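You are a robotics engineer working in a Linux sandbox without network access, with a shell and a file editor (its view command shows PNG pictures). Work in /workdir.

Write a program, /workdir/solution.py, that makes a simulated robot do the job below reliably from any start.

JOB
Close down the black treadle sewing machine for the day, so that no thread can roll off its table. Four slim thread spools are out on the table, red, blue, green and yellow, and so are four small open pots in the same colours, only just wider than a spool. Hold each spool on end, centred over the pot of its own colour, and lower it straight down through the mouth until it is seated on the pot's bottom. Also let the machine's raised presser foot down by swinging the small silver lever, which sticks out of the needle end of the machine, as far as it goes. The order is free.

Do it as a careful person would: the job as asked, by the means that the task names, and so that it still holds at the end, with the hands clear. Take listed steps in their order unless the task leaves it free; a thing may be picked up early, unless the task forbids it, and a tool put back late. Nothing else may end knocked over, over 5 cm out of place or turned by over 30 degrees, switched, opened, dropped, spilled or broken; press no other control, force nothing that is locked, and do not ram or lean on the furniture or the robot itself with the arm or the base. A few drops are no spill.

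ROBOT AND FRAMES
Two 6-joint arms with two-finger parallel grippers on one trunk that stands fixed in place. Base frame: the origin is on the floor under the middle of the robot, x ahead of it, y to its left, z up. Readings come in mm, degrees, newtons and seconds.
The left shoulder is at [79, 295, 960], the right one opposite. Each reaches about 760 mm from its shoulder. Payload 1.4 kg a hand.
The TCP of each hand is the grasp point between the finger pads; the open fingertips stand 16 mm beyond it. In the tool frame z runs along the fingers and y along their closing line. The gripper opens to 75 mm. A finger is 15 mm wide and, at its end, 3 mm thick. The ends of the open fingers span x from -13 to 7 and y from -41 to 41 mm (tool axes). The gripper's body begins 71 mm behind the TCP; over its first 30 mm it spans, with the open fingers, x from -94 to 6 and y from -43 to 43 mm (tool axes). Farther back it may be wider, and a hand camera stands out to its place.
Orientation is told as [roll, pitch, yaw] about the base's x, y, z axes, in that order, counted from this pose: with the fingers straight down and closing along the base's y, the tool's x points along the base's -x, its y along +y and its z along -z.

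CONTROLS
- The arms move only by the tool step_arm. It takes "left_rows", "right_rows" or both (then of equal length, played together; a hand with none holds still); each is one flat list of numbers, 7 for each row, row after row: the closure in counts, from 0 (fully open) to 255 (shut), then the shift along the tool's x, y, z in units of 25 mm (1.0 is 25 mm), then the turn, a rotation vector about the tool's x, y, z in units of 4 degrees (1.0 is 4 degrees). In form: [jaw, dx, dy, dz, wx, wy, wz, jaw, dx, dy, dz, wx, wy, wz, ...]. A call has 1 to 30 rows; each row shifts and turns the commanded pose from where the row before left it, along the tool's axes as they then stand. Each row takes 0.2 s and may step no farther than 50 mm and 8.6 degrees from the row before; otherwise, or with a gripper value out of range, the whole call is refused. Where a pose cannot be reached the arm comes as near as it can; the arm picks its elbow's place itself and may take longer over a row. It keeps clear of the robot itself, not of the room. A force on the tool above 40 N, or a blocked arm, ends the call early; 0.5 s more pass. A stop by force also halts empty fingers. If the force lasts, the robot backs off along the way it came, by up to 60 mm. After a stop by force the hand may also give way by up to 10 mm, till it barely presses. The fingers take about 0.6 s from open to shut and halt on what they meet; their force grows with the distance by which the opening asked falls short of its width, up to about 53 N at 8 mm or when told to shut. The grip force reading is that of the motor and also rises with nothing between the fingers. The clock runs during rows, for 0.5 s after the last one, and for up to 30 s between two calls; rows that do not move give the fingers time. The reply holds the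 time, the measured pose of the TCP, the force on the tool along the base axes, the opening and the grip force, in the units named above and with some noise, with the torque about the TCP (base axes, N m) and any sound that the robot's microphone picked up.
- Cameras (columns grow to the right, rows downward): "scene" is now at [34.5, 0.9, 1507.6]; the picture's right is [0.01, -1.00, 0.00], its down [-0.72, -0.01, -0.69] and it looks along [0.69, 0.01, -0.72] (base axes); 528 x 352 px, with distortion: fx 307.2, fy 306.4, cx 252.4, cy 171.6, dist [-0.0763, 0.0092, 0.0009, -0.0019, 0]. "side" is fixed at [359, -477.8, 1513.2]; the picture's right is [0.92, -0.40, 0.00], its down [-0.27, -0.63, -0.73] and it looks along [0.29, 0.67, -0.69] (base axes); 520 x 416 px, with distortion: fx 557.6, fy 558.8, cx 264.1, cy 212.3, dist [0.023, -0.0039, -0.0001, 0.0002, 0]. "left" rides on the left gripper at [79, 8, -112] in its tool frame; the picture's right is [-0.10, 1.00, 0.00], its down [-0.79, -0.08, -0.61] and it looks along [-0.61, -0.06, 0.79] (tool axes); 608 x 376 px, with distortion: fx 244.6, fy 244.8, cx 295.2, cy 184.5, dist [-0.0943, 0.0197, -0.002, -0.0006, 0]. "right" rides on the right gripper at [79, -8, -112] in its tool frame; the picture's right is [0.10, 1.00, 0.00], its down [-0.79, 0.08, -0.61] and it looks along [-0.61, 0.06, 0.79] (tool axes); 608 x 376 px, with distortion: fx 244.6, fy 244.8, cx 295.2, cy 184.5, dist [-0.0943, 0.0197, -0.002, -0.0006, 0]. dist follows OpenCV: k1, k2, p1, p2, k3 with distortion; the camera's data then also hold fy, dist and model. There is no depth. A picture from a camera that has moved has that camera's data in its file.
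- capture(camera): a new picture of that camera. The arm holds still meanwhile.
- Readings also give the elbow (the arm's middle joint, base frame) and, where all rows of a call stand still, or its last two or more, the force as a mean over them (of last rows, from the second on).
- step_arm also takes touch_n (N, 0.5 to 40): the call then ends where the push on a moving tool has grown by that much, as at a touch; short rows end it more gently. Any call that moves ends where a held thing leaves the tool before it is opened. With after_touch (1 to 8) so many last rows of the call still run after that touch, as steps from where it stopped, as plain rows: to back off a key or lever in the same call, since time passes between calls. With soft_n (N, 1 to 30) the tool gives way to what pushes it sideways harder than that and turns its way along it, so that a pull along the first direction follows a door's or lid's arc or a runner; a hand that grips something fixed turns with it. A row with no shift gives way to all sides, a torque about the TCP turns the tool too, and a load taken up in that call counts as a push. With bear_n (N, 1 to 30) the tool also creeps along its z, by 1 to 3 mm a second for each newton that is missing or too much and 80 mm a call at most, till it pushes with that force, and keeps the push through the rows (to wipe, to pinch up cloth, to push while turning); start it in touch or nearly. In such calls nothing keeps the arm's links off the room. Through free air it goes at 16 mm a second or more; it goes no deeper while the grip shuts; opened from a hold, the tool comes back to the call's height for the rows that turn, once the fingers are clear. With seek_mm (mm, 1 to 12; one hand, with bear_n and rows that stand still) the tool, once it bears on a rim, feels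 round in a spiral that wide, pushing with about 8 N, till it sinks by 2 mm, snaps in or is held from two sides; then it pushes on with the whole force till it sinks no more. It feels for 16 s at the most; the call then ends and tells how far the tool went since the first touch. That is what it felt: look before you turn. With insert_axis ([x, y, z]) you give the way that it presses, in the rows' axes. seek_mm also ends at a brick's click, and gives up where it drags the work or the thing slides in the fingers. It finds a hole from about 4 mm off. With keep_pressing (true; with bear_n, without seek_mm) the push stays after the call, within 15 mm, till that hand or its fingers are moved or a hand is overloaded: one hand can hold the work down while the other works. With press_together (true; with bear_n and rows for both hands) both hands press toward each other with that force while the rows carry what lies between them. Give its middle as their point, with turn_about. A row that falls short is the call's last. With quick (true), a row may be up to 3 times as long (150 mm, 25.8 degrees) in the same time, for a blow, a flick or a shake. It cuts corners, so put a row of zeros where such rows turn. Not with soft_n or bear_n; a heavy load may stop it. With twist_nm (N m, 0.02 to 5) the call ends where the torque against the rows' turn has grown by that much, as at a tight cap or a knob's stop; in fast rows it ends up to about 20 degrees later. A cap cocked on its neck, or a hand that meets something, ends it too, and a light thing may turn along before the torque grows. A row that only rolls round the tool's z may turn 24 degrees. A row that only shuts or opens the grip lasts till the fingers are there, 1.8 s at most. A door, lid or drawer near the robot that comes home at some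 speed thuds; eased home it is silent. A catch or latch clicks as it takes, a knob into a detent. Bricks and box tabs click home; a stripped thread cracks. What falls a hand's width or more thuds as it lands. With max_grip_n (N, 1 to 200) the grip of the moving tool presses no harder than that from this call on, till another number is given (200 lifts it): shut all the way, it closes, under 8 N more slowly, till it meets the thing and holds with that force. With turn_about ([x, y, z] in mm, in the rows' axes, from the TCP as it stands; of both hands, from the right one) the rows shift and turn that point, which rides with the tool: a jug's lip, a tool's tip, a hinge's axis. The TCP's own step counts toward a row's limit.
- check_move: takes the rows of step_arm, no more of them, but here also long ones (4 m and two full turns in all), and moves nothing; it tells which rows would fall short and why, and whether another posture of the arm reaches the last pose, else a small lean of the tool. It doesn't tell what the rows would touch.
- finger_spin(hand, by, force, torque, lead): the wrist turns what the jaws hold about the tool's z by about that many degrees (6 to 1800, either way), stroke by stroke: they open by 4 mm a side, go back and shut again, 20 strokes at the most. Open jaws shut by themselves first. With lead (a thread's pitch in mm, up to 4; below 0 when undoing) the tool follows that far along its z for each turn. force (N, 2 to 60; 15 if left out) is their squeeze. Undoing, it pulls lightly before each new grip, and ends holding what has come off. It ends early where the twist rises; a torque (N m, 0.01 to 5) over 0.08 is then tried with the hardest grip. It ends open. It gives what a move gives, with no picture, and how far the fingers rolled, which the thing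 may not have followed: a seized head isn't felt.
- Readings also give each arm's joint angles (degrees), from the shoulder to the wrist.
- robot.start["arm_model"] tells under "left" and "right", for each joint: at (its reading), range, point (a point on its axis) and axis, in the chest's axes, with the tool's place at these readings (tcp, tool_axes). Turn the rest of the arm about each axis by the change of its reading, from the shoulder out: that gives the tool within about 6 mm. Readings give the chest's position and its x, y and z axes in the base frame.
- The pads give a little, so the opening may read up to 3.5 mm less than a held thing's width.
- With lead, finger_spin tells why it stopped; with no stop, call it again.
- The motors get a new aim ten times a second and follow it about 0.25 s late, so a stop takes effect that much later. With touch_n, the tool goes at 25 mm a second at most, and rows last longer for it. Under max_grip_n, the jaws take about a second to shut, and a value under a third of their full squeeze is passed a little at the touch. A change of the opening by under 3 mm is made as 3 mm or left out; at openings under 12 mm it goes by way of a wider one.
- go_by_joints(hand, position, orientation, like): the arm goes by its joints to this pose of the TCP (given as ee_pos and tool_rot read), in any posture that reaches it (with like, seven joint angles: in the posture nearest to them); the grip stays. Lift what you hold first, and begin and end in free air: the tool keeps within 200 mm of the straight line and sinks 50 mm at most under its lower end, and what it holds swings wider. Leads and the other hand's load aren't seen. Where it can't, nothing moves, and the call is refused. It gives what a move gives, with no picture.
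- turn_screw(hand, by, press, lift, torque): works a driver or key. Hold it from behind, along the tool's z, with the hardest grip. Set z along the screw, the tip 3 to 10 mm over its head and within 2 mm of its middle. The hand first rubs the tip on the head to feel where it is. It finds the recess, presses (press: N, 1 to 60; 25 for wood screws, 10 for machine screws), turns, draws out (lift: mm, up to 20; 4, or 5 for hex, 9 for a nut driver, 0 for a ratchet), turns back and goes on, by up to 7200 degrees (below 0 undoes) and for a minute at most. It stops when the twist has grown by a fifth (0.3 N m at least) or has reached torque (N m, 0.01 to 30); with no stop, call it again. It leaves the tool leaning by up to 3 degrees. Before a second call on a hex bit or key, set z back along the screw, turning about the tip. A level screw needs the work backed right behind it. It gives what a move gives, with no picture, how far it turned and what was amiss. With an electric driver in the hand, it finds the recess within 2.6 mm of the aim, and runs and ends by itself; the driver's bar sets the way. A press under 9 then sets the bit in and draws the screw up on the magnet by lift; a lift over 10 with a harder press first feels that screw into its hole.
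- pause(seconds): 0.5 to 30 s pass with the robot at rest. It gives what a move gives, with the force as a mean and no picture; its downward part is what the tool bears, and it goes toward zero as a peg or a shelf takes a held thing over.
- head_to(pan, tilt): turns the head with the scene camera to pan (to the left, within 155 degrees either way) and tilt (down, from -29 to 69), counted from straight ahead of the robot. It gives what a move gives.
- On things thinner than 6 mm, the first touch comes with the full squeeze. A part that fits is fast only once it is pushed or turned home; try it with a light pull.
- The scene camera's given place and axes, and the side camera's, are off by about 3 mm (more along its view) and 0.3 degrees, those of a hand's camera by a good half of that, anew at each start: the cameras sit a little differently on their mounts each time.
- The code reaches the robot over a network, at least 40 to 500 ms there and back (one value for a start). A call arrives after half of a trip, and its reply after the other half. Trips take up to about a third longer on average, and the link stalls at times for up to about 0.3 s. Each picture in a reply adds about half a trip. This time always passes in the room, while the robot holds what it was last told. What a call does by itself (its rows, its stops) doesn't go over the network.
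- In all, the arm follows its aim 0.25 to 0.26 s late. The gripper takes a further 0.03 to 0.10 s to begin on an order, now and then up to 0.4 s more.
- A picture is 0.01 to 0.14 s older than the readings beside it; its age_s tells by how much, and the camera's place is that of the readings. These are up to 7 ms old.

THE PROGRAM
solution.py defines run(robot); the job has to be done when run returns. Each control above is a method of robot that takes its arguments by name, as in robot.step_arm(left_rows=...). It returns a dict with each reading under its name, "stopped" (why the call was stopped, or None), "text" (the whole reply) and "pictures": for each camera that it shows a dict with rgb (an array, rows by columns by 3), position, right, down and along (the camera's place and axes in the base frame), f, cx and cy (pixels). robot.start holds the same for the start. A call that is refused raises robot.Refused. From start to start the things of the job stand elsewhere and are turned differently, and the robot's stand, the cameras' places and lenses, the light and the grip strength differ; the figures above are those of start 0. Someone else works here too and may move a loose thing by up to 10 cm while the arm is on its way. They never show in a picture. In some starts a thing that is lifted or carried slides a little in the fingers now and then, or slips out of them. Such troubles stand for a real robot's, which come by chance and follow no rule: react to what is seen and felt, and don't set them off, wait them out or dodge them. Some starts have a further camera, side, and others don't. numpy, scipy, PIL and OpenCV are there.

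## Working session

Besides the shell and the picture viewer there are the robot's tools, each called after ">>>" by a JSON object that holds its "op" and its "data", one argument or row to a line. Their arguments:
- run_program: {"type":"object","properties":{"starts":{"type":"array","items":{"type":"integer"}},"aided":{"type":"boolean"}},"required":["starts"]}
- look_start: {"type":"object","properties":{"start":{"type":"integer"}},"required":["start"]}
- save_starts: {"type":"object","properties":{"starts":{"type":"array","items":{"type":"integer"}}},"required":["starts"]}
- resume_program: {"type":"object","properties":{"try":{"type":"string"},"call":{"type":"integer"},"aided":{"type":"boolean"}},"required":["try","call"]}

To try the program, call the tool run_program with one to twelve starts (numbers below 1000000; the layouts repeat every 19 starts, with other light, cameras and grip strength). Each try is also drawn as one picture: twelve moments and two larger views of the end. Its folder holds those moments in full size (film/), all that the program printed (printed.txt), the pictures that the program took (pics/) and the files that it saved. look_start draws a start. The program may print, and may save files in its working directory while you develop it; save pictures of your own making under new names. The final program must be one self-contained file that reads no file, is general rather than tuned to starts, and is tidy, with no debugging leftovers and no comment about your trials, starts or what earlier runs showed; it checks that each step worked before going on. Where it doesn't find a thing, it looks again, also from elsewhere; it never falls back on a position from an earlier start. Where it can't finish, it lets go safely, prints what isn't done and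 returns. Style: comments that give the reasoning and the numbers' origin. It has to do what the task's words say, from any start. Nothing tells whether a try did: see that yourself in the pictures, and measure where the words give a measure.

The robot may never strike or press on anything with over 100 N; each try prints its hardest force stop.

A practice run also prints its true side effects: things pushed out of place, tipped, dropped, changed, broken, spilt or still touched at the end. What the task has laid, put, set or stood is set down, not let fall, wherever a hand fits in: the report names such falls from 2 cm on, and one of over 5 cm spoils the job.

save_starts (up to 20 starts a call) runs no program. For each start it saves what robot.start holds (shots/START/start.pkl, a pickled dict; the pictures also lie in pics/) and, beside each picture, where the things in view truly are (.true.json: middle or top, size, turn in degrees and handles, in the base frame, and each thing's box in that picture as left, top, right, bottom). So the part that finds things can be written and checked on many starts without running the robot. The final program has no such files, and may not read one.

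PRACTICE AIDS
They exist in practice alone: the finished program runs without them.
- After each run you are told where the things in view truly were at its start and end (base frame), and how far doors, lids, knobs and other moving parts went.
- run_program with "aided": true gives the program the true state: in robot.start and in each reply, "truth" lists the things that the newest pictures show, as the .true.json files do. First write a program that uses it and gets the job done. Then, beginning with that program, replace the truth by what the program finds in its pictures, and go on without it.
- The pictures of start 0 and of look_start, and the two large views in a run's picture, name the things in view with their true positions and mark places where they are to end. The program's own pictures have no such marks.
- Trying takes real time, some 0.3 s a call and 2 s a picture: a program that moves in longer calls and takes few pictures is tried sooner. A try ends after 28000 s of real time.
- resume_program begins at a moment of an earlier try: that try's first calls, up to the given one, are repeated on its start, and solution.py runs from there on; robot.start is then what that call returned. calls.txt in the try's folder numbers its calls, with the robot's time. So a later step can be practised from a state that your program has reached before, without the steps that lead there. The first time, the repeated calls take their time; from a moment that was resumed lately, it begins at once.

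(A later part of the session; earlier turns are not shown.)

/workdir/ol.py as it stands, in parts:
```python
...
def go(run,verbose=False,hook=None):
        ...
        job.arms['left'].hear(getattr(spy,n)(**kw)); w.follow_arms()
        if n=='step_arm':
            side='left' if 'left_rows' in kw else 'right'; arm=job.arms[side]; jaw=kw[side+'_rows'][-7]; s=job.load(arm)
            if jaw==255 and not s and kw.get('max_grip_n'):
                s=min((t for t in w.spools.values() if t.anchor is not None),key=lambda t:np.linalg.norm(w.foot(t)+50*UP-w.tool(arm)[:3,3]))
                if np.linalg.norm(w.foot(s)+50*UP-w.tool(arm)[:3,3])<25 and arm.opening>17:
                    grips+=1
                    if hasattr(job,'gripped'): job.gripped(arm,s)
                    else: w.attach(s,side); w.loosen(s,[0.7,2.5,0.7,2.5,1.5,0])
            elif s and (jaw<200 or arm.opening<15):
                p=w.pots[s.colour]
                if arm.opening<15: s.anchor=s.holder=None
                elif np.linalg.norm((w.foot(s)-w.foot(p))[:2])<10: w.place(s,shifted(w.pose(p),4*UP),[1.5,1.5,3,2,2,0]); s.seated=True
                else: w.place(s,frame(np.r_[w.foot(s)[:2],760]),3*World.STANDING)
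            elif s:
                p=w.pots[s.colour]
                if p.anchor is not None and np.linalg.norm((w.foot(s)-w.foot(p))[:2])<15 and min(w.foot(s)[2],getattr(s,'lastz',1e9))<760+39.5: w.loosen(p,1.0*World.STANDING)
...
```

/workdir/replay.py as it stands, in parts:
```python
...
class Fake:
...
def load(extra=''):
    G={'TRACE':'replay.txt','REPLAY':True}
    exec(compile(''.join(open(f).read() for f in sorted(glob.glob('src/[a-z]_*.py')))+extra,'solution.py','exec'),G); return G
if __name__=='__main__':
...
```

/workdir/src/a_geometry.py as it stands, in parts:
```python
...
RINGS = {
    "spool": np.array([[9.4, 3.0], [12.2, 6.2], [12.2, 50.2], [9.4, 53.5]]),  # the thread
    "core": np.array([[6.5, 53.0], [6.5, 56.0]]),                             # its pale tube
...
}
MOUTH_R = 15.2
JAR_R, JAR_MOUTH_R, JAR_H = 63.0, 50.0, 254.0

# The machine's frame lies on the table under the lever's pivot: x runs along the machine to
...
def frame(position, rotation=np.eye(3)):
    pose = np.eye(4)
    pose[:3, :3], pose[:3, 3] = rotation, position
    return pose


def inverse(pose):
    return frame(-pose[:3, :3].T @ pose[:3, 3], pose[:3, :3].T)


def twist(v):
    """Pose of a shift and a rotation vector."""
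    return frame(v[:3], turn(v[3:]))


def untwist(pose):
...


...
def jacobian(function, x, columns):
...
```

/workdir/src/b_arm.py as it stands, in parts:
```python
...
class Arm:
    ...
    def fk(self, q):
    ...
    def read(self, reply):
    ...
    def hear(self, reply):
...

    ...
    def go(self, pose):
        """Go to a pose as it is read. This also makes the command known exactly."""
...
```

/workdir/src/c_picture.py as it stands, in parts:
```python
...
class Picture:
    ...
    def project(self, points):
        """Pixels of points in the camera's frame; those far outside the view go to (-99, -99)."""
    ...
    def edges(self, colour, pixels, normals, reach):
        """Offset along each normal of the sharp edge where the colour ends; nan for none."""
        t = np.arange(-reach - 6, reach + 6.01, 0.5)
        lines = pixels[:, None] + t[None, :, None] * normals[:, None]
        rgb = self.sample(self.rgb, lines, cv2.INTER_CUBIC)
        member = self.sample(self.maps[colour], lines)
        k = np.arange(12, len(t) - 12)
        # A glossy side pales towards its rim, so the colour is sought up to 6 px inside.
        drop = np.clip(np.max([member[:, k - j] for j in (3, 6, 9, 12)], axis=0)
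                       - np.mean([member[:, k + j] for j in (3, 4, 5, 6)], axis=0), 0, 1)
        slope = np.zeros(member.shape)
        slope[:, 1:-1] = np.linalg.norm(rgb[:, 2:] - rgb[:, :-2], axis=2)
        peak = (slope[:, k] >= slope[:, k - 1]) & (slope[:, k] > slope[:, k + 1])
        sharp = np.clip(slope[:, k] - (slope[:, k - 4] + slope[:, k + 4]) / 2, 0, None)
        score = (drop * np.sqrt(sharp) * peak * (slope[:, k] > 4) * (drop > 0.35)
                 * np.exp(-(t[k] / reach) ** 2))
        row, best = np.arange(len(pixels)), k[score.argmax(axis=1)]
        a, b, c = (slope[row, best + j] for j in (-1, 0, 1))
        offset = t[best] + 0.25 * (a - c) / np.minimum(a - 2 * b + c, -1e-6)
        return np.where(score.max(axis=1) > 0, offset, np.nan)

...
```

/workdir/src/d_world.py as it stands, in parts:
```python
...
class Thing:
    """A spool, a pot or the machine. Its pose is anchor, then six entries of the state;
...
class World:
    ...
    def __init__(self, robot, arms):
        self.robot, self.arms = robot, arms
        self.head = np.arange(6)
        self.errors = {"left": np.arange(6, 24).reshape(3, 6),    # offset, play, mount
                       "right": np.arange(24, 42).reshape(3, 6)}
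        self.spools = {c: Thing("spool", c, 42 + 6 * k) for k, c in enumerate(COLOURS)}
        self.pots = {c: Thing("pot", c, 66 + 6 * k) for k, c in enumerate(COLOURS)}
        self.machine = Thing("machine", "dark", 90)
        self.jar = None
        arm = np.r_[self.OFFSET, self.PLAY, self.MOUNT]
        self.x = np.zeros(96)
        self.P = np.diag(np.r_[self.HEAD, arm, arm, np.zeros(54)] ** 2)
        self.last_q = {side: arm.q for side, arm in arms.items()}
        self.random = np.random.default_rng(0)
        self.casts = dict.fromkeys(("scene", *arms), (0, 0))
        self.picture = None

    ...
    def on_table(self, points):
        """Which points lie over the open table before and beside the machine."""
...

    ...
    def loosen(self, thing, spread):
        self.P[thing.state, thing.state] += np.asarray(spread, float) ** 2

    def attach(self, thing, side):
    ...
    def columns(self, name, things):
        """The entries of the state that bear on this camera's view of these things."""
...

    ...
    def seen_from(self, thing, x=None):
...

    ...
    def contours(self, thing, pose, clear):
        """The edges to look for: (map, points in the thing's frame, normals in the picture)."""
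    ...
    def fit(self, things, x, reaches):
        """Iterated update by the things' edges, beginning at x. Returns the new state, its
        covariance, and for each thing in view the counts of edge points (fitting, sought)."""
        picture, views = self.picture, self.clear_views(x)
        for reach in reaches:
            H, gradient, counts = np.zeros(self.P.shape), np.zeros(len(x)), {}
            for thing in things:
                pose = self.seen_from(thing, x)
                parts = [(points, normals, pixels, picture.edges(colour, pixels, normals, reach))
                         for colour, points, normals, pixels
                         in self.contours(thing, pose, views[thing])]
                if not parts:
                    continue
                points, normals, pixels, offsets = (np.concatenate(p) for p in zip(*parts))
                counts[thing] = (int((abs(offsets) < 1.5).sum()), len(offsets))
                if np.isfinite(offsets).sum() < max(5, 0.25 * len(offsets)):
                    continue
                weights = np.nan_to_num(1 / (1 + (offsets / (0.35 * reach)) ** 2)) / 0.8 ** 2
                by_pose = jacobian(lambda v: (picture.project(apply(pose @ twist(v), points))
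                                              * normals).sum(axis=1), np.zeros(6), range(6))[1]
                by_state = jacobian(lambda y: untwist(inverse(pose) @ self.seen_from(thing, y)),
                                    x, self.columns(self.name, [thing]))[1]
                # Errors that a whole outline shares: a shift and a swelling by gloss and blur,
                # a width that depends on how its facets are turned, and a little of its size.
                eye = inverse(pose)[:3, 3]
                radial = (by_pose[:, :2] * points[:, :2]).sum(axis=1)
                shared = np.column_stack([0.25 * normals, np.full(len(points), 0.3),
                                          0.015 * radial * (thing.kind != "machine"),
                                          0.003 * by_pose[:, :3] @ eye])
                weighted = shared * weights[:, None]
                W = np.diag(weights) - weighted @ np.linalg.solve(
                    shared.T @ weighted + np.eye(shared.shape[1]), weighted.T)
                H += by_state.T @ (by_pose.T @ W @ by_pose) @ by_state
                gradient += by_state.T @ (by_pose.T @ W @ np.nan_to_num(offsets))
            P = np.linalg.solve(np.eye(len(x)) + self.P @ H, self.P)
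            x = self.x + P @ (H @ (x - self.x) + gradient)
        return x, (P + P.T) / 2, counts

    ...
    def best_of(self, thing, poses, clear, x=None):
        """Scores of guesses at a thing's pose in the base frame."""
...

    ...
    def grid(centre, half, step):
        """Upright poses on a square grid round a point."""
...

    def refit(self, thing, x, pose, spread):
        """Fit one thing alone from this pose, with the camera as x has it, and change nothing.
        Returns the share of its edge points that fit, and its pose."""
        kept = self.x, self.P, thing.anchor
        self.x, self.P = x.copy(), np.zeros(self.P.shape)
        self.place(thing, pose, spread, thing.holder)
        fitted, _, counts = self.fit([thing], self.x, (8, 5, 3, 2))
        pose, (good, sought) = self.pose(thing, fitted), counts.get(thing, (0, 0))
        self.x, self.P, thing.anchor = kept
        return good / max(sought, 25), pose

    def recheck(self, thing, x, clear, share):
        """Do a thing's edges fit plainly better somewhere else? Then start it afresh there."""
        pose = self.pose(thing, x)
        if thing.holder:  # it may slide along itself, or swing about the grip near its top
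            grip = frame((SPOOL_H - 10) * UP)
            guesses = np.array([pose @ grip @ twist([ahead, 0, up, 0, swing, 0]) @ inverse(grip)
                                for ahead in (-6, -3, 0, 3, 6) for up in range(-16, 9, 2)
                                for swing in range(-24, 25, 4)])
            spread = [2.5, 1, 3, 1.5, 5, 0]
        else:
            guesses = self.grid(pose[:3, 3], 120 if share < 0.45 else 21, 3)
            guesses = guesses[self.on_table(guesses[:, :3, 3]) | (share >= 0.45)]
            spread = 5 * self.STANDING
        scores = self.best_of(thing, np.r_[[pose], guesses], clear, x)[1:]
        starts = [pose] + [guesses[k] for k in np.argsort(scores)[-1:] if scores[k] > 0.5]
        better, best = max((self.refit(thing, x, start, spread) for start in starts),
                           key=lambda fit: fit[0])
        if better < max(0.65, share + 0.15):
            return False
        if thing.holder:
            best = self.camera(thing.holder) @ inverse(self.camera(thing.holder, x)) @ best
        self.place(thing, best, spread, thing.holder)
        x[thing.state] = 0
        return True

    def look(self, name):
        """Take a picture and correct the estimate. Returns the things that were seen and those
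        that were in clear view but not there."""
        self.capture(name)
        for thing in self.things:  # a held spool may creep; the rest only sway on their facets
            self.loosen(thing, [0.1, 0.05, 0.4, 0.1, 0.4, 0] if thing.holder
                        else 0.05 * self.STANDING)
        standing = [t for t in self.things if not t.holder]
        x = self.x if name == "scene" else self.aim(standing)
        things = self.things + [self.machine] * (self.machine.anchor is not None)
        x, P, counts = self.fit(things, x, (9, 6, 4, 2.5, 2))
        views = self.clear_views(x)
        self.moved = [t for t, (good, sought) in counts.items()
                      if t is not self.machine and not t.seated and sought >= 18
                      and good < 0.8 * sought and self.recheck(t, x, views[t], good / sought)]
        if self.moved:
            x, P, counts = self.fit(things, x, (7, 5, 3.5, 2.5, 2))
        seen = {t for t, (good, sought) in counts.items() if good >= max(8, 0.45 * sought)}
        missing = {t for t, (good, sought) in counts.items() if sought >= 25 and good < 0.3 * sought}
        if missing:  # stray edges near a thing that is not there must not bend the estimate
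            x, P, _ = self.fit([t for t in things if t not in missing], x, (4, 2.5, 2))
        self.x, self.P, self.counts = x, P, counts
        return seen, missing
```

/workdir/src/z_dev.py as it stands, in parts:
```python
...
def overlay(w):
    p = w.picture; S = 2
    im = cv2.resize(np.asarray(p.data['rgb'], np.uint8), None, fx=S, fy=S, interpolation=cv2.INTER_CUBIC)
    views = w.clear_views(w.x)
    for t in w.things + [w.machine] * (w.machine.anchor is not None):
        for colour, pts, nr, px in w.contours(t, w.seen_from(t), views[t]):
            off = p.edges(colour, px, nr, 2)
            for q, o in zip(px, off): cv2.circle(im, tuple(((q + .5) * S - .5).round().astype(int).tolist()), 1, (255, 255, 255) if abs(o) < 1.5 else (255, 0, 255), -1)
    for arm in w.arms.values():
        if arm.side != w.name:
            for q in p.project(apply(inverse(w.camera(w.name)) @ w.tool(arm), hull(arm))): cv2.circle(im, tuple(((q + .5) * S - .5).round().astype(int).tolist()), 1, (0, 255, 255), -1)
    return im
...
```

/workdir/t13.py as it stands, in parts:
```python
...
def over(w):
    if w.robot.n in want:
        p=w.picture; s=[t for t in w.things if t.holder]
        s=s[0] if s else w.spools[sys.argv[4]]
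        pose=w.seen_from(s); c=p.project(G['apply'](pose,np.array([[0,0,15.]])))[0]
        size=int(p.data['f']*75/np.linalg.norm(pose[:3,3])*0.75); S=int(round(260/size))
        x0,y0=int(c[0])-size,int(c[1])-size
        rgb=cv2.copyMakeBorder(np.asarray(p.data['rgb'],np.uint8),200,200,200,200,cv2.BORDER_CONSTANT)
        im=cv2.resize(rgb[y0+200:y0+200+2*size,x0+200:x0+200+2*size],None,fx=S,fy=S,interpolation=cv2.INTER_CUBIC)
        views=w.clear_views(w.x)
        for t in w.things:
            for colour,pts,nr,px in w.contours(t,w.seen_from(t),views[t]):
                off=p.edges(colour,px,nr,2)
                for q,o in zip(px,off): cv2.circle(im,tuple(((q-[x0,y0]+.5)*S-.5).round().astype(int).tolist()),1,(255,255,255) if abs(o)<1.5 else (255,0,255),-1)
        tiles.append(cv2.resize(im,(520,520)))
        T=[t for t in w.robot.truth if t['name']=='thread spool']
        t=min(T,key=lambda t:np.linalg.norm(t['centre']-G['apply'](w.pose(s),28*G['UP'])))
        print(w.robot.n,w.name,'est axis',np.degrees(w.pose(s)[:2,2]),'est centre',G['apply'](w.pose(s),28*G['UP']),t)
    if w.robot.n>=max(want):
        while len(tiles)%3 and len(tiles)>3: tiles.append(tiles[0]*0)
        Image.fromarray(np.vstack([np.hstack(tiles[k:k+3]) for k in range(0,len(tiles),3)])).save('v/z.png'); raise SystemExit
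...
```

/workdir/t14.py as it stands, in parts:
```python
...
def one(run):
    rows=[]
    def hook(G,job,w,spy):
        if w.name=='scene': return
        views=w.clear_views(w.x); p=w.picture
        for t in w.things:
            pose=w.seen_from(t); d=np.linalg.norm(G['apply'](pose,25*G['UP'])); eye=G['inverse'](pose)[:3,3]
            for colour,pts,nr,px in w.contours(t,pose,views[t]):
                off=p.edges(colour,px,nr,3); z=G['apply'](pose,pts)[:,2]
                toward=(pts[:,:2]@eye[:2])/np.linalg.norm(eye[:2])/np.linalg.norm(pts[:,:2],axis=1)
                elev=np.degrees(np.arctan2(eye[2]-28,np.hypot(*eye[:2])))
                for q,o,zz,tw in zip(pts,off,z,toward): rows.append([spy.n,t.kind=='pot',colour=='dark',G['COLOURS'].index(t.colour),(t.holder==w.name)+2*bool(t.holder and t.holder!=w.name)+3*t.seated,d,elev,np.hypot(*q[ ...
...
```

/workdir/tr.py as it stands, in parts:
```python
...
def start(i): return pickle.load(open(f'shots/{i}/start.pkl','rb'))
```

```bash
cd /workdir && cp -r src src_bak1 && python3 - <<'EOF'
import re
p='src/d_world.py'; s=open(p).read()
s=s.replace('''        self.machine = Thing("machine", "dark", 90)
        self.jar = None
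        arm = np.r_[self.OFFSET, self.PLAY, self.MOUNT]
        self.x = np.zeros(96)
        self.P = np.diag(np.r_[self.HEAD, arm, arm, np.zeros(54)] ** 2)
''','''        self.machine = Thing("machine", "dark", 90)
        self.jar = None
        # Blur lets the pale table eat into every outline, by about 0.4 px as the camera may be.
        self.swelling = {"scene": 96, "left": 97, "right": 98}
        arm = np.r_[self.OFFSET, self.PLAY, self.MOUNT]
        self.x = np.r_[np.zeros(96), [-0.4] * 3]
        self.P = np.diag(np.r_[self.HEAD, arm, arm, np.zeros(54), [0.2] * 3] ** 2)
''')
s=s.replace('''        self.P[thing.state, thing.state] += np.asarray(spread, float) ** 2
''','''        """Allow for a move by this much. A held spool swings about the grip."""
        ways = np.diag(np.asarray(spread, float))
        if thing.holder:
            ways[:3] += np.cross(GRIP_POINT, np.radians(ways[3:]), axisb=0, axisc=0)
        self.P[np.ix_(thing.state, thing.state)] += ways @ ways.T
''')
s=s.replace('''                parts = [(points, normals, pixels, picture.edges(colour, pixels, normals, reach))
                         for colour, points, normals, pixels
                         in self.contours(thing, pose, views[thing])]
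                if not parts:
                    continue
                points, normals, pixels, offsets = (np.concatenate(p) for p in zip(*parts))
                counts[thing] = (int((abs(offsets) < 1.5).sum()), len(offsets))
                if np.isfinite(offsets).sum() < max(5, 0.25 * len(offsets)):
                    continue
''','''                parts = [(points, normals, *picture.edges(colour, pixels, normals, reach))
                         for colour, points, normals, pixels
                         in self.contours(thing, pose, views[thing])]
                if not parts:
                    continue
                points, normals, offsets, telling = (np.concatenate(p) for p in zip(*parts))
                offsets -= x[self.swelling[self.name]]
                counts[thing] = (int((abs(offsets) < 1.5).sum()), int(telling.sum()))
                if np.isfinite(offsets).sum() < max(5, 0.25 * telling.sum()):
                    continue
''')
a=s.index("                by_state = jacobian(lambda y"); b=s.index("            P = np.linalg.solve(np.eye(len(x))")
s=s[:a]+'''                J = by_pose @ jacobian(lambda y: untwist(inverse(pose) @ self.seen_from(thing, y)),
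                                       x, self.columns(self.name, [thing]))[1]
                J[:, self.swelling[self.name]] = 1
                # Errors that a whole outline shares: a shift and a swelling by gloss and blur,
                # a little of its size, and a width, a taper and a length that depend on its
                # facets. In its own hand's camera a spool shows the same errors every time.
                round_thing, along = thing.kind != "machine", points[:, 2] / 25 - 1
                width = 0.015 * (by_pose[:, :2] * points[:, :2]).sum(axis=1) * round_thing
                shape = np.column_stack([np.full(len(points), 0.3), width, width * along,
                                         0.3 * by_pose[:, 2] * along * round_thing])
                shared = np.column_stack([0.25 * normals, shape * (4 if thing.holder == self.name else 1),
                                          0.003 * by_pose[:, :3] @ inverse(pose)[:3, 3]])
                weighted = shared * weights[:, None]
                W = np.diag(weights) - weighted @ np.linalg.solve(
                    shared.T @ weighted + np.eye(shared.shape[1]), weighted.T)
                H += J.T @ W @ J
                gradient += J.T @ W @ np.nan_to_num(offsets)
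'''+s[b:]
a=s.index("    def refit("); b=s.index("    def look(")
s=s[:a]+'''    def refit(self, thing, x, pose, spread):
        """Fit one thing alone, as if moved by this spread, from this pose and with the camera as
        x has it. Changes nothing; returns its counts of edge points and its part of the state."""
        kept = self.x, self.P
        self.x, self.P, start = x, np.zeros(self.P.shape), x.copy()
        self.loosen(thing, spread)
        start[thing.state] = untwist(twist(x[thing.state]) @ inverse(self.pose(thing, x)) @ pose)
        fitted, _, counts = self.fit([thing], start, (8, 5, 3, 2))
        self.x, self.P = kept
        return *counts.get(thing, (0, 0)), fitted[thing.state]

    def recheck(self, thing, x, clear, good, sought):
        """Do a thing's edges fit plainly better somewhere else? Then let it have moved there."""
        pose, gone = self.pose(thing, x), good < 0.45 * sought
        if thing.holder:  # it may slide along itself, or swing about the grip near its top
            grip, spread = frame(GRIP_POINT), [2.5, 0.5, 5, 1, 7, 0]
            guesses = np.array([pose @ grip @ twist([ahead, 0, up, 0, swing, 0]) @ inverse(grip)
                                for ahead in (-6, -3, 0, 3, 6) for up in range(-16, 9, 2)
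                                for swing in range(-24, 25, 4)])
        else:
            guesses, spread = self.grid(pose[:3, 3], 120 if gone else 21, 3), 50 * self.STANDING
            guesses = guesses[self.on_table(guesses[:, :3, 3]) | (not gone)]
        scores = self.best_of(thing, np.r_[[pose], guesses], clear, x)[1:]
        starts = [pose] + [guesses[k] for k in np.argsort(scores)[-1:] if scores[k] > 0.5]
        # An outline must not fit better merely by hiding behind something.
        share, state = max(((fits / max(shown, 0.8 * sought, 25), state) for fits, shown, state
                            in (self.refit(thing, x, start, spread) for start in starts)),
                           key=lambda fit: fit[0])
        if share < max(0.65, good / sought + 0.15):
            return False
        self.loosen(thing, spread)
        x[thing.state] = state
        return True

'''+s[b:]
s=s.replace("self.recheck(t, x, views[t], good / sought)]","self.recheck(t, x, views[t], good, sought)]")
s=s.replace("[0.1, 0.05, 0.4, 0.1, 0.4, 0] if thing.holder","[0.1, 0.05, 0.3, 0.1, 0.4, 0] if thing.holder")
open(p,'w').write(s)
p='src/c_picture.py'; s=open(p).read()
s=s.replace('''        """Offset along each normal of the sharp edge where the colour ends; nan for none."""''','''        """Offset along each normal of the sharp edge where the colour ends (nan for none), and
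        whether that tells anything: before a ground of the same colour no edge is to be had."""''')
s=s.replace('''        return np.where(score.max(axis=1) > 0, offset, np.nan)''','''        found = score.max(axis=1) > 0
        return np.where(found, offset, np.nan), found | (member[:, t > reach + 3].mean(axis=1) < 0.5)''')
open(p,'w').write(s)
p='src/a_geometry.py'; s=open(p).read()
s=s.replace('''[12.2, 6.2], [12.2, 50.2]''','''[12.35, 6.2], [12.35, 50.2]''')
s=s.replace('''MOUTH_R = 15.2
''','''MOUTH_R = 15.2
GRIP_POINT = np.array([0, 0, 46.0])  # where the pads have a spool
''')
open(p,'w').write(s)
p='src/z_dev.py'; s=open(p).read()
s=s.replace("off = p.edges(colour, px, nr, 2)","off = p.edges(colour, px, nr, 2)[0]")
open(p,'w').write(s)
EOF
sed -i 's/p.edges(colour,px,nr,2)/p.edges(colour,px,nr,2)[0]/' t13.py; sed -i "s/off=p.edges(colour,px,nr,3);/off=p.edges(colour,px,nr,3)[0]-w.x[w.swelling[w.name]];/" t14.py
sed -i 's/w.loosen(s,\[0.7,2.5,0.7,2.5,1.5,0\])/w.loosen(s,[0.7,2.5,0.7,2,1,0])/; s/Pool(4)/Pool(2)/' ol.py
export OMP_NUM_THREADS=1 OPENBLAS_NUM_THREADS=1; time python3 ol.py 013 014
```

```text
multiprocessing.pool.RemoteTraceback: 
"""
Traceback (most recent call last):
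  File "/workdir/ol.py", line 9, in go
    job.survey(); rows=[]; out=[]; grips=0
    ~~~~~~~~~~^^
  File "solution.py", line 1563, in g
    note('WALL', round(_time.time() - _T0), 'cpu', round(_time.process_time()), {k: (len(v), round(sum(v))) for k, v in _WALL.items()})
                ^^^^^^^^^^^^^^^^
  File "solution.py", line 1262, in survey
    return self.park(other)
    ^^^^^^^^^^^^^^^^^^
  File "solution.py", line 902, in find_things
    GRIP_DEPTH = 18.0  # a seated spool stands 22 mm out of its pot; the fingers take 18 of them
                        ^^^^^^^^^^^^^^^^^^^^^^^^^^^
  File "solution.py", line 561, in place
    def attach(self, thing, side):
        ^^^^^^^^^^^^^^^^^^^^^^^^^^
  File "solution.py", line 565, in loosen
    pose = self.pose(thing)
ValueError: Input must be 1- or 2-d.
"""

The above exception was the direct cause of the following exception:

Traceback (most recent call last):
  File "/workdir/ol.py", line 53, in <module>
    with Pool(2) as pool: res=pool.map(go,runs)
                              ~~~~~~~~^^^^^^^^^
ValueError: Input must be 1- or 2-d.

real	0m3.533s
user	0m5.459s
sys	0m0.468s
```

```bash
cd /workdir && sed -i 's/ways = np.diag(np.asarray(spread, float))/ways = np.eye(6) * spread/' src/d_world.py && sed -i "s/'solution.py','exec'/'ALL.py','exec'/; s/^    exec(compile(''.join(open(f).read() for f in sorted(glob.glob('src\/\[a-z\]_\*.py')))+extra,/    text=''.join(open(f).read() for f in sorted(glob.glob('src\/[a-z]_*.py')))+extra; open('ALL.py','w').write(text)\n    exec(compile(text,/" replay.py; export OMP_NUM_THREADS=1 OPENBLAS_NUM_THREADS=1; time python3 ol.py 013 014 2>&1 | tail -22
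```

```text
013_start0 26 n 7 err [ 1.  -0.1 -0.6] sd [0.3 0.3 0.8] tilt true-est -0.4 moved [] pot [] unseen 1 inhand range [2.8 2.  2.9]
013_start0 95 n 45 err [ 0.6 -0.  -0.6] sd [0.5 0.4 0.5] tilt true-est 1.5 moved [214 220 279] pot [] unseen 2 inhand range [1.8 1.8 1.6]
013_start0 379 n 6 err [ 0.3  0.  -0.4] sd [0.4 0.3 0.4] tilt true-est -0.2 moved [] pot [] unseen 2 inhand range [4.  1.8 2.1]
013_start0 449 n 8 err [ 1.2 -0.1 -1.7] sd [0.6 0.4 0.7] tilt true-est 0.2 moved [] pot [456] unseen 1 inhand range [7.4 1.9 5.4]
013_start10 27 n 19 err [ 0.7 -0.3 -0.8] sd [0.5 0.3 0.3] tilt true-est 0.2 moved [] pot [65] unseen 1 inhand range [3.1 1.4 2.7]
013_start10 176 n 1 err [ 0.9  0.  -0.9] sd [0. 0. 0.] tilt true-est 0.9 moved [] pot [] unseen 2 inhand range [1.3 2.5 0.7]
013_start10 219 n 1 err [-0.  -0.2 -0.7] sd [0. 0. 0.] tilt true-est -0.1 moved [] pot [] unseen 1 inhand range [3.2 1.5 1.4]
013_start10 262 n 45 err [-0.2 -0.4 -0.9] sd [0.4 0.4 0.4] tilt true-est 1.5 moved [] pot [] unseen 2 inhand range [2.3 1.8 2.9]
013_start4 26 n 1 err [-0.3 -0.  -1.2] sd [0. 0. 0.] tilt true-est 0.5 moved [] pot [] unseen 1 inhand range [0.7 1.7 1.6]
013_start4 70 n 5 err [-0.  -0.4 -0.5] sd [0.3 0.5 0.2] tilt true-est 0.5 moved [] pot [] unseen 2 inhand range [2.1 3.1 0.9]
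013_start4 136 n 16 err [ 0.2 -0.1 -0.4] sd [0.4 0.3 0.3] tilt true-est -0.3 moved [] pot [] unseen 2 inhand range [1.8 1.2 1.8]
013_start4 279 n 35 err [ 1.2  0.1 -1. ] sd [0.6 0.4 0.8] tilt true-est -5.5 moved [389] pot [] unseen 3 inhand range [1.5 1.8 2.9]
014_start1 27 n 29 err [-0.1  0.1 -1. ] sd [0.4 0.4 0.3] tilt true-est 0.4 moved [] pot [] unseen 0 inhand range [2.2 2.6 3.8]
014_start10 29 n 25 err [-0.8 -0.2 -1.1] sd [0.6 0.4 0.4] tilt true-est 2.6 moved [29] pot [] unseen 0 inhand range [2.3 2.  3.1]
014_start12 27 n 3 err [-0.4  0.2 -3.7] sd [0.8 0.4 2.3] tilt true-est 0.7 moved [46] pot [] unseen 3 inhand range [6.1 1.3 5. ]
014_start15 30 n 2 err [-0.3  0.1  0.8] sd [2.2 0.6 5.5] tilt true-est -0.9 moved [] pot [] unseen 0 inhand range [9.6 2.2 7. ]
014_start4 30 n 23 err [-0.2  0.  -0.7] sd [0.4 0.4 0.3] tilt true-est 0.6 moved [] pot [] unseen 0 inhand range [2.4 1.9 2.6]
mean [ 0.36 -0.12 -0.86  0.13] sd [0.8  0.41 1.17 1.15] rms [0.88 0.43 1.46 1.16]
real	2m40.109s
user	4m41.634s
sys	0m1.191s
```

```bash
cd /workdir && export OMP_NUM_THREADS=1 OPENBLAS_NUM_THREADS=1; (python3 ol.py 014_start12 -v | sed -E 's/ +/ /g' > /tmp/a.txt &  python3 ol.py 014_start15 -v | sed -E 's/ +/ /g' > /tmp/b.txt; wait); cat /tmp/a.txt; echo; cat /tmp/b.txt; python3 ol.py 013_start4 -v | sed -E 's/ +/ /g' | awk '$1>372 && $1<410'
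```

```text
27 left red (97, 106) h 23.9 err [-1.7 -0.2 -0.1] tilt [-0.2 0.4] 1 true in hand [13. 1.1 25.5]
28 right red (17, 17) h 23.5 err [-1.3 -0.3 -0.5] tilt [-0.1 0.4] 1 true in hand [13. 1.2 25.4]
32 left red (90, 99) h 25.2 err [ 0.8 0.6 -1.8] tilt [ 0.1 -0.5] 1 true in hand [14.5 0.3 23.4]
33 right red (30, 30) h 25.7 err [ 0.3 0.6 -1.3] tilt [ 0.1 -0.5] 0 true in hand [14.4 0.3 23.7]
35 left red (65, 74) h 6.4 err [-0.2 0.6 -0.6] tilt [ 4.9 -0.4] 5 true in hand [14.4 0.4 24.5]
36 right red (14, 18) h 6.4 err [-0.1 0.6 -0.6] tilt [ 4.9 -0.4] 5 true in hand [14.4 0.4 24.5]
38 left red (56, 61) h -1.4 err [ 0.9 0.3 -1.4] tilt [ 5.7 -0.4] 6 true in hand [15. 0.7 23.4]
39 right red (8, 11) h -1.4 err [ 0.7 0.4 -1.4] tilt [ 5.9 -0.4] 6 true in hand [14.9 0.7 23.6]
41 left red (57, 62) h -5.6 err [ 1.2 0.8 -0.6] tilt [ 5.5 -0.7] 6 true in hand [15.8 0.3 24.1]
42 right red (6, 10) h -5.6 err [ 1.2 0.8 -0.6] tilt [ 5.5 -0.7] 6 true in hand [15.7 0.3 24.2]
45 left red (59, 64) h 10.5 err [ 0.7 -0.5 -2.5] tilt [20.6 0.8] 21 true in hand [15.2 1.7 22.6]
46 right red (16, 24) MOVED h 3.3 err [ 0.4 -0.3 -4.7] tilt [20.4 0.8] 22 true in hand [19. 1.4 27. ]
49 left red (37, 48) h 2.1 err [-3.6 0. -7.9] tilt [21.8 2.4] 22 true in hand [14.4 0.7 23.3]
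50 right red (16, 21) h 2.0 err [-1.6 -0.4 -4. ] tilt [21.2 2.4] 22 true in hand [16.3 1.3 27.1]
53 left red (44, 55) h 4.8 err [-1.4 0.3 -4.2] tilt [21.4 1.3] 22 true in hand [16.4 0.8 26.3]
54 right red (16, 24) h 5.1 err [-1.5 0.3 -5.9] tilt [21.5 1.3] 22 true in hand [16. 0.7 24.4]
58 left red (30, 39) h -7.6 err [-3.1 -0.3 -7.6] tilt [22.8 2.1] 24 true in hand [14.2 1.2 22.7]
59 right red (5, 13) h -7.6 err [-3. -0.3 -7.6] tilt [22.4 2.1] 24 true in hand [14.2 1.2 22.6]
61 left red (33, 41) h -7.8 err [-1.9 0.3 -7.8] tilt [22.4 1.4] 24 true in hand [15.1 0.7 22.1]
62 right red (7, 14) h -7.9 err [-1.8 0.2 -7.9] tilt [21.9 1.4] 24 true in hand [15.1 0.7 22.1]

30 left blue (96, 106) h 24.1 err [ 1.4 -1.2 -1.9] tilt [-0.2 0.5] 0 true in hand [11.1 1. 20.7]
31 right blue (29, 34) h 24.2 err [ 2.1 -1.8 2.2] tilt [0.1 0.5] 1 true in hand [14.4 1.6 23.2]
34 left blue (93, 97) h 19.2 err [ 1. 0.6 -0.8] tilt [ 0.8 -1.2] 2 true in hand [11.7 -0.6 21.3]
35 right blue (33, 39) h 19.5 err [ 0.9 -0.2 -1.5] tilt [ 1.2 -1.2] 2 true in hand [11.6 0.2 20.3]
37 left blue (83, 85) h 9.7 err [0.4 0. 0.7] tilt [ 3.5 -0.6] 4 true in hand [12.4 0.1 22.5]
38 right blue (27, 33) h 10.3 err [ 1.9 -0.5 6.3] tilt [ 4.8 -0.6] 4 true in hand [17.2 0.6 25.7]
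41 left blue (91, 98) h 15.1 err [-0.3 0.4 0.1] tilt [ 4.5 -1. ] 3 true in hand [11.9 -0.2 21.4]
42 right blue (37, 39) h 14.8 err [-0.3 0.3 0.8] tilt [ 4.4 -1. ] 3 true in hand [12.4 -0.2 22.1]
45 left blue (77, 81) h 8.5 err [-1.3 0.5 0.5] tilt [ 5. -1.9] 4 true in hand [11.4 -0.2 22.4]
46 right blue (26, 30) h 8.3 err [-2.4 0.7 -4.7] tilt [ 4.6 -1.9] 4 true in hand [ 7.6 -0.3 18.7]
49 left blue (69, 76) h -0.5 err [-0.2 0.6 -0.5] tilt [ 5. -0.6] 4 true in hand [11.7 -0.4 21.2]
50 right blue (21, 21) h -0.3 err [-0.7 0.6 -0.3] tilt [ 5.2 -0.6] 4 true in hand [11.5 -0.4 21.4]
52 left blue (72, 78) h -0.4 err [-1.2 0.5 0.6] tilt [ 4. -0.1] 3 true in hand [11.6 -0.3 22.6]
53 right blue (22, 22) h -0.3 err [-1.2 0.5 0.7] tilt [ 4.1 -0.1] 3 true in hand [11.8 -0.3 22.5]
373 right yellow (90, 95) h 9.2 err [ 2. 0.1 -0.8] tilt [-1.9 0.4] 1 true in hand [17.9 -0.5 17.3]
374 left yellow (29, 32) h 9.1 err [ 2.1 0.2 -0.9] tilt [-1.9 0.4] 1 true in hand [17.9 -0.5 17.3]
376 right yellow (74, 77) h -0.7 err [ 1.3 0.6 -0.7] tilt [-1. 0.5] 2 true in hand [17.6 -1. 18.1]
377 left yellow (17, 20) h -0.7 err [ 1.3 -0.4 -0.7] tilt [-1. 0.5] 2 true in hand [17.5 -0. 18.1]
379 right yellow (89, 92) h 7.4 err [ 1.2 -0.2 -1.6] tilt [-1.7 0.5] 1 true in hand [16.6 -0.2 17.6]
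380 left yellow (24, 28) h 7.2 err [ 1.4 -0.2 -1.8] tilt [-1.6 0.5] 1 true in hand [16.7 -0.2 17.4]
382 right yellow (84, 90) h 6.2 err [ 1.4 0.2 -0.8] tilt [-1.5 0.3] 1 true in hand [17.4 -0.6 18. ]
383 left yellow (22, 26) h 6.1 err [ 1.5 0.2 -0.9] tilt [-1.7 0.2] 1 true in hand [17.4 -0.6 18. ]
385 right yellow (72, 76) h -1.3 err [ 1.5 0.1 -1.3] tilt [-1.2 0.4] 2 true in hand [17. -0.5 17.8]
386 left yellow (16, 20) h -1.3 err [ 1.6 0.1 -1.3] tilt [-1.2 0.4] 2 true in hand [17.1 -0.5 17.7]
388 right yellow (94, 99) h 8.8 err [ 1.9 0.5 -1.2] tilt [-2.3 0.4] 1 true in hand [17.3 -0.9 17.6]
389 left yellow (24, 29) MOVED h 5.5 err [-0.2 0.5 -4.5] tilt [10. 0.5] 1 true in hand [17.4 -0.9 17.4]
391 right yellow (80, 89) h 7.6 err [ 0.3 -0.1 -1.4] tilt [9.9 0.8] 1 true in hand [17. -0.4 17.4]
392 left yellow (19, 30) h 7.7 err [ 0. -0.1 -1.3] tilt [10.9 0.9] 1 true in hand [17. -0.4 17.3]
394 right yellow (71, 75) h -0.9 err [-0.3 0.6 -0.9] tilt [11.6 0.9] 2 true in hand [17.2 -1.1 17.9]
395 left yellow (11, 21) h -0.9 err [-0.5 -0.4 -0.9] tilt [11.8 0.9] 2 true in hand [17.1 -0.2 17.9]
397 right yellow (81, 90) h 9.1 err [0. 0.1 0.1] tilt [10.8 1. ] 1 true in hand [17.5 -0.6 17.8]
398 left yellow (24, 33) h 8.9 err [ 0.3 0.1 -0.1] tilt [11.5 1. ] 1 true in hand [17.6 -0.6 17.5]
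399 right yellow (82, 91) h 9.2 err [0.2 0.1 0.2] tilt [11.7 1. ] 1 true in hand [17.5 -0.6 17.7]
400 left yellow (22, 32) h 9.1 err [0.3 0.2 0.1] tilt [12.1 1. ] 1 true in hand [17.5 -0.6 17.6]
402 right yellow (72, 78) h 0.3 err [ 0.6 -0.1 0.3] tilt [13. 1.] 2 true in hand [18. -0.4 17.6]
403 left yellow (15, 21) h 0.2 err [ 0.9 -0.1 0.2] tilt [13.5 1.1] 2 true in hand [18. -0.4 17.4]
405 right yellow (84, 88) h 7.1 err [0.4 0.5 0.1] tilt [12.7 1. ] 1 true in hand [17.4 -1. 17.6]
406 left yellow (17, 28) h 7.0 err [ 0.6 0.5 -0. ] tilt [12.9 1. ] 1 true in hand [17.5 -1. 17.5]
407 right yellow (82, 88) h 7.1 err [0.6 0.5 0.1] tilt [12.9 1. ] 1 true in hand [17.4 -1. 17.6]
408 left yellow (17, 28) h 7.0 err [ 0.8 0.5 -0. ] tilt [13. 1.] 1 true in hand [17.5 -1. 17.5]
```

```bash
cd /workdir && cat > t16.py <<'EOF'
# overlays from the open-loop replay: t16.py RUN n1,n2 [crop]
import sys,numpy as np,ol,cv2
from PIL import Image
want=[int(x) for x in sys.argv[2].split(',')]; tiles=[]
def hook(G,job,w,spy):
    if spy.n in want:
        im=G['overlay'](w); print(spy.n,w.name,{G['short'](t):c for t,c in w.counts.items()},'swell',w.x[96:].round(2))
        if len(sys.argv)>3:
            s=[t for t in w.things if t.holder] or [w.spools[sys.argv[3]]]; c=(w.picture.project(G['apply'](w.seen_from(s[0]),np.zeros((1,3))))[0]*2).astype(int)
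            im=cv2.copyMakeBorder(im,300,300,300,300,0)[c[1]+100:c[1]+500,c[0]+50:c[0]+550]
        tiles.append(im if len(sys.argv)>3 else cv2.resize(im,(1000,618),interpolation=cv2.INTER_AREA))
    if spy.n>=max(want):
        k=3 if len(sys.argv)>3 else 2
        while len(tiles)%k and len(tiles)>k: tiles.append(tiles[0]*0)
        Image.fromarray(np.vstack([np.hstack(tiles[i:i+k]) for i in range(0,len(tiles),k)])).save('v/z.png'); sys.exit()
ol.go(sys.argv[1],hook=hook)
EOF
python3 t16.py 014_start15 37,38
```

```text
37 left {'rs': (26, 29), 'bs': (83, 85), 'gs': (76, 86), 'ys': (7, 7), 'bp': (55, 120), 'gp': (60, 61), 'yp': (16, 18), 'M': (68, 68)} swell [-0.5 -0.7 -0.4]
38 right {'rs': (16, 16), 'bs': (27, 33), 'gs': (33, 34), 'ys': (55, 58), 'rp': (77, 77), 'bp': (74, 75), 'gp': (61, 71), 'yp': (96, 114), 'M': (63, 63)} swell [-0.5 -0.7 -0.4]
```

View /workdir/v/z.png

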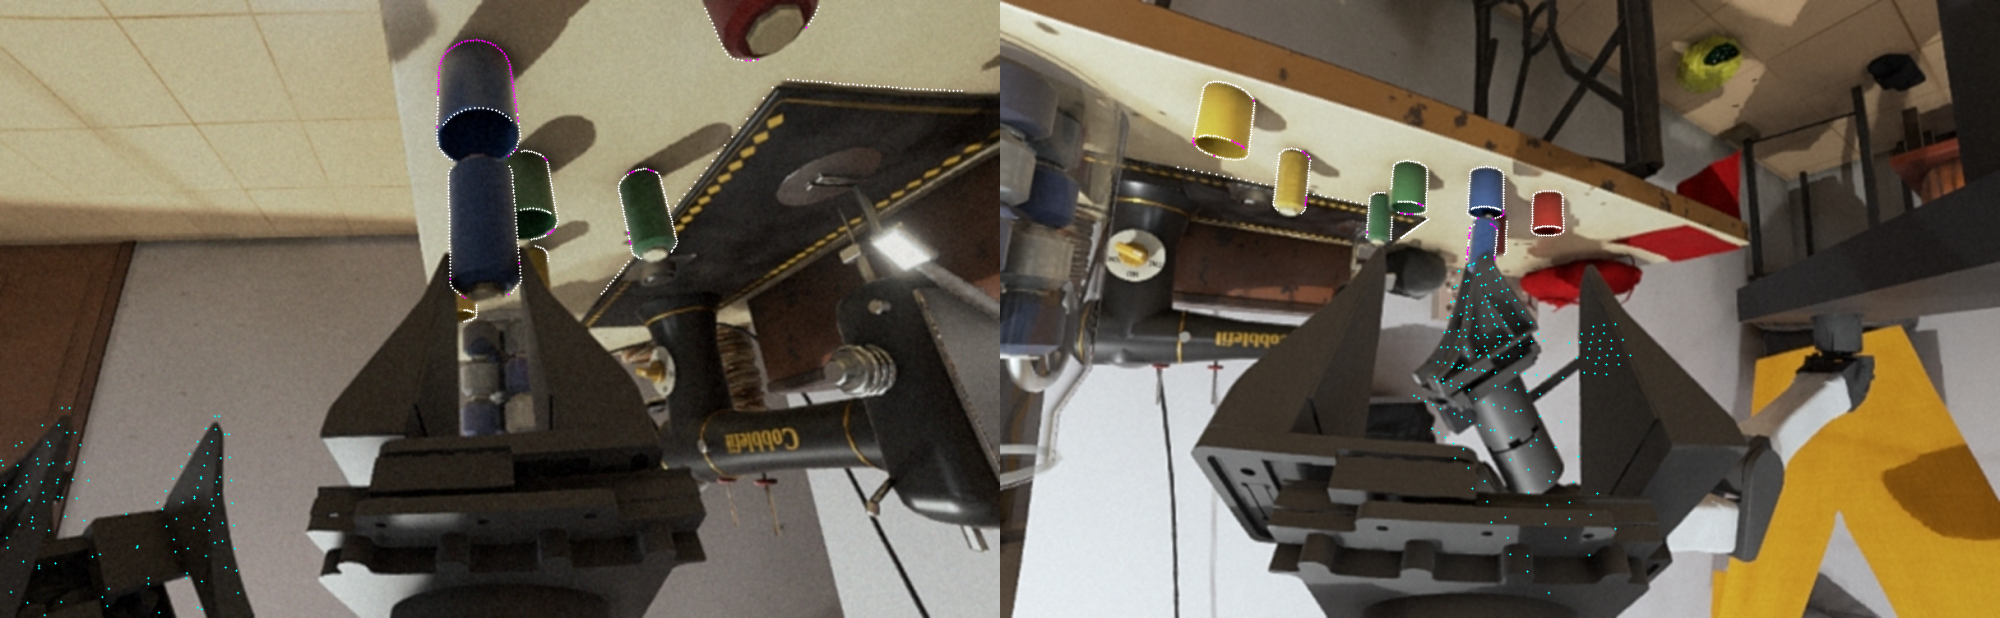

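```bash
cd /workdir && python3 - <<'EOF'
import pickle,numpy as np
L=pickle.load(open('runs/014_start15/log.pkl','rb'))
for n in range(26,len(L)):
    name,kw,r=L[n]
    if name=='capture':
        p=r['pictures'][kw['camera']]; s=[t for t in r['truth'] if t['name']=='thread spool' and t['centre'][2]>795]
        print(n,kw['camera'],np.round(p['position'],1),p.get('age_s'),s[0]['centre'] if s else '', [k for k in r if k not in('pictures','truth','text')] if n==30 else '')
    else: print(n,name,len(kw.get('left_rows',[]))//7,r['time'],r['left_ee_pos'],r['left_joint angles'],r['left_wrist_force'])
EOF
```

```text
26 left [474.9  65.9 863.6] 0.041  
27 right [ 457.3 -399.   932.6] 0.045  
28 step_arm 7 55.5 [591.4, 13.0, 816.8] [29.3, 62.7, 0.0, 50.7, 32.0, 95.0, 5.9] [-2.3, 0.8, -0.1]
29 step_arm 18 60.0 [589.8, 13.7, 877.7] [29.3, 61.1, 0.0, 39.6, 45.0, 95.0, 5.9] [-12.6, 7.3, -1.7]
30 left [473.8  68.2 925.9] 0.029 [593.0, 14.0, 852.0] ['stopped', 'taken']
31 right [ 457.2 -398.9  932.5] 0.043 [592.0, 15.0, 848.0] 
32 go_by_joints 0 62.6 [590.1, 13.1, 876.0] [29.4, 61.0, 0.0, 40.3, 44.2, 95.0, 5.9] [-1.2, 1.0, -0.9]
33 step_arm 15 66.6 [540.2, -52.6, 873.8] [36.8, 58.8, 0.0, 44.7, 42.5, 91.4, -0.9] [-8.3, 7.6, -2.5]
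34 left [441.8  30.2 923.6] 0.018 [542.0, -51.0, 846.0] 
35 right [ 457.2 -398.9  932.5] 0.045 [542.0, -50.0, 847.0] 
36 step_arm 9 72.7 [544.4, -58.8, 862.0] [36.7, 68.2, 0.0, 28.3, 52.2, 90.6, -0.4] [-6.9, 5.5, -1.3]
37 left [449.4  23.1 917.6] 0.05 [547.0, -57.0, 835.0] 
38 right [ 457.1 -398.9  932.4] 0.047 [545.0, -55.0, 830.0] 
39 step_arm 7 77.9 [545.1, -60.0, 864.4] [36.8, 68.5, 0.0, 27.3, 52.5, 90.6, -0.9] [8.7, -5.2, 0.0]
40 step_arm 7 80.2 [546.3, -59.0, 869.4] [36.7, 68.0, 0.0, 27.2, 52.7, 90.4, -1.4] [5.5, -3.9, 0.6]
41 left [450.1  23.5 922. ] 0.035 [547.0, -57.0, 841.0] 
42 right [ 457.1 -398.8  932.4] 0.015 [547.0, -57.0, 840.0] 
43 step_arm 8 86.1 [543.7, -59.3, 858.9] [36.8, 68.5, 0.0, 28.4, 52.0, 90.6, -1.1] [10.4, -7.2, -1.0]
44 step_arm 8 89.9 [544.0, -57.2, 860.8] [36.8, 68.1, 0.0, 28.6, 52.2, 90.6, -2.4] [-10.4, 8.2, -1.8]
45 left [450.3  24.5 916.4] 0.05 [547.0, -56.0, 834.0] 
46 right [ 457.  -398.8  932.3] 0.03 [548.0, -57.0, 839.0] 
47 step_arm 8 94.5 [543.1, -58.7, 859.5] [36.8, 67.9, 0.0, 29.4, 51.6, 90.5, -1.1] [9.2, -6.7, 0.7]
48 step_arm 11 97.5 [543.7, -59.3, 853.6] [36.7, 68.4, 0.0, 29.7, 50.9, 90.2, -1.0] [-4.4, 2.5, 1.1]
49 left [448.3  22.7 909.2] 0.035 [544.0, -58.0, 826.0] 
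50 right [ 457.  -398.8  932.3] 0.022 [544.0, -58.0, 826.0] 
51 step_arm 8 101.5 [548.1, -62.9, 854.1] [36.6, 68.9, 0.0, 29.1, 49.8, 89.7, -1.0] [-2.4, 1.7, 0.4]
52 left [452.   20.3 906.8] 0.047 [548.0, -63.0, 826.0] 
53 right [ 457.  -398.8  932.3] 0.047 [548.0, -63.0, 826.0] 
54 step_arm 8 105.6 [547.9, -63.2, 861.9] [36.7, 70.7, 0.0, 23.6, 53.6, 89.7, -1.0] [-0.2, -0.6, -0.9]
```

```bash
cd /workdir && cat > t17.py <<'EOF'
import sys,glob,pickle,numpy as np,replay,os
G=replay.load(); np.set_printoptions(precision=1,suppress=True,linewidth=200)
for d in [d for a in sys.argv[1:] for d in sorted(glob.glob(f'runs/{a}*'))]:
    fake=replay.Fake(os.path.basename(d)); job=G['Job'](fake); rows=[]
    for n,(name,kw,r) in enumerate(fake.log[1:],1):
        if isinstance(r,str): continue
        if name!='capture': job.arms['left'].hear(r); continue
        c=kw['camera']
        if c=='scene': continue
        a=job.arms[c]; T=G['picture_pose'](r['pictures'][c])@G['inverse'](a.mount)
        rows.append([n,c=='left',a.q[1],a.q[2],a.q[3],np.linalg.norm((T-a.fk(a.q))[:3,3]),(T-a.fk(a.q))[2,3]])
    R=np.array(rows); out=os.path.basename(d).ljust(12)
    for lo,hi in ((0,30),(30,40),(40,50),(50,60),(60,80),(80,180)):
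        m=(R[:,3]>=lo)&(R[:,3]<hi)
        out+=' q3>%d: '%lo+('%3d %.1f/%.1f'%(m.sum(),np.median(R[m,5]),R[m,5].max()) if m.any() else '     -     ')
    print(out)
EOF
python3 t17.py 011 012 013 014
```

```text
011_start0   q3>0:      -      q3>30:      -      q3>40:      -      q3>50:      -      q3>60:      -      q3>80:  17 1.2/1.4Traceback (most recent call last):
  File "/workdir/t17.py", line 14, in <module>
    m=(R[:,3]>=lo)&(R[:,3]<hi)
       ~^^^^^
IndexError: too many indices for array: array is 1-dimensional, but 2 were indexed
```

```bash
cd /workdir && python3 t17.py 013 014; python3 - <<'EOF'
import pickle
L=pickle.load(open('/workdir/runs/014_start15/log.pkl','rb'))
print({k:v for k,v in L[30][2]['pictures']['left'].items() if k!='rgb'}); print(L[30][2]['text'][:400], L[30][2]['taken'])
print(L[29][2]['text'][:1200])
EOF
```

```text
013_start0   q3>0:  13 1.4/2.2 q3>30:   1 0.8/0.8 q3>40:  13 0.8/1.6 q3>50:   8 0.8/1.4 q3>60:  47 1.3/3.0 q3>80: 174 0.9/2.0
013_start10  q3>0:      -      q3>30:   1 0.7/0.7 q3>40:   2 0.4/0.5 q3>50:   4 0.7/0.7 q3>60:  80 0.5/2.0 q3>80: 177 1.0/1.5
013_start4   q3>0:      -      q3>30:   1 1.0/1.0 q3>40:   4 1.2/3.8 q3>50:   8 0.8/1.1 q3>60: 105 0.9/1.9 q3>80: 109 0.5/1.6
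014_start1   q3>0:      -      q3>30:   6 1.0/1.3 q3>40:   1 1.2/1.2 q3>50:  25 1.1/2.0 q3>60:  92 0.3/1.7 q3>80:   1 1.0/1.0
014_start10  q3>0:      -      q3>30:      -      q3>40:   4 0.5/0.8 q3>50:  23 0.5/1.0 q3>60:  27 0.5/1.3 q3>80:  65 0.9/1.0
014_start12  q3>0:   5 1.6/3.3 q3>30:      -      q3>40:      -      q3>50:   3 0.3/1.1 q3>60:   5 0.6/1.5 q3>80:  14 1.4/1.6
014_start15  q3>0:   5 0.7/2.3 q3>30:   1 2.0/2.0 q3>40:   3 1.0/1.5 q3>50:   1 0.3/0.3 q3>60:   1 0.3/0.3 q3>80:  10 1.0/1.0
014_start4   q3>0:      -      q3>30:      -      q3>40:      -      q3>50:   5 0.9/1.6 q3>60:  16 1.1/1.8 q3>80:  92 0.5/1.5
014_start7   q3>0:   1 0.5/0.5 q3>30:   1 0.4/0.4 q3>40:   2 1.0/1.0 q3>50:      -      q3>60:   1 0.5/0.5 q3>80:      -     
{'position': array([473.8,  68.2, 925.9]), 'right': array([0.4401, 0.8954, 0.0679]), 'down': array([ 0.2407, -0.1904,  0.9518]), 'along': array([ 0.8651, -0.4026, -0.2993]), 'f': 244.6, 'cx': 295.2, 'cy': 184.5, 'fy': 244.8, 'dist': array([-0.0943,  0.0197, -0.002 , -0.0006,  0.    ]), 'model': 'radial', 'age_s': 0.029}
taken 
time: 60.0
left_ee_pos: [589.8, 13.7, 877.7]
left_tool_rot: [0.9, -34.6, -22.2]
left_wrist_force: [-12.6, 7.3, -1.7]
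left_moment: [-0.08, -0.04, -0.04]
left_grip_width: 24.0
left_finger_force: 17.6
left_joint angles: [29.3, 61.1, 0.0, 39.6, 45.0, 95.0, 5.9]
left_elbow: [279.1, 176.8, 1087.1]
right_ee_pos: [489.0, -267.1, 907.7]
right_tool_rot: [-0.3, -44.6, 73.5]
right_wrist_force: [0.5, -1.3, 0.2]
right_moment: [-0.03, 0.0, 0.01]
right_grip_width: 74.9
right_finger_force: 0.2
right_joint angles: [-6.9, 29.4, 0.0, 88.2, 52.7, 46.2, -76.4]
right_elbow: [208.1, -318.0, 1190.2]
left joints allow a turn about the tool's z of: [120.0, -110.0]
chest position: [-0.1, -0.1, 959.9]
chest axes: [[1.0, 0.0, 0.0], [0.0, 1.0, 0.0], [0.0, 0.0, 1.0]]
head pan, tilt: [-18.0, 46.1]
```

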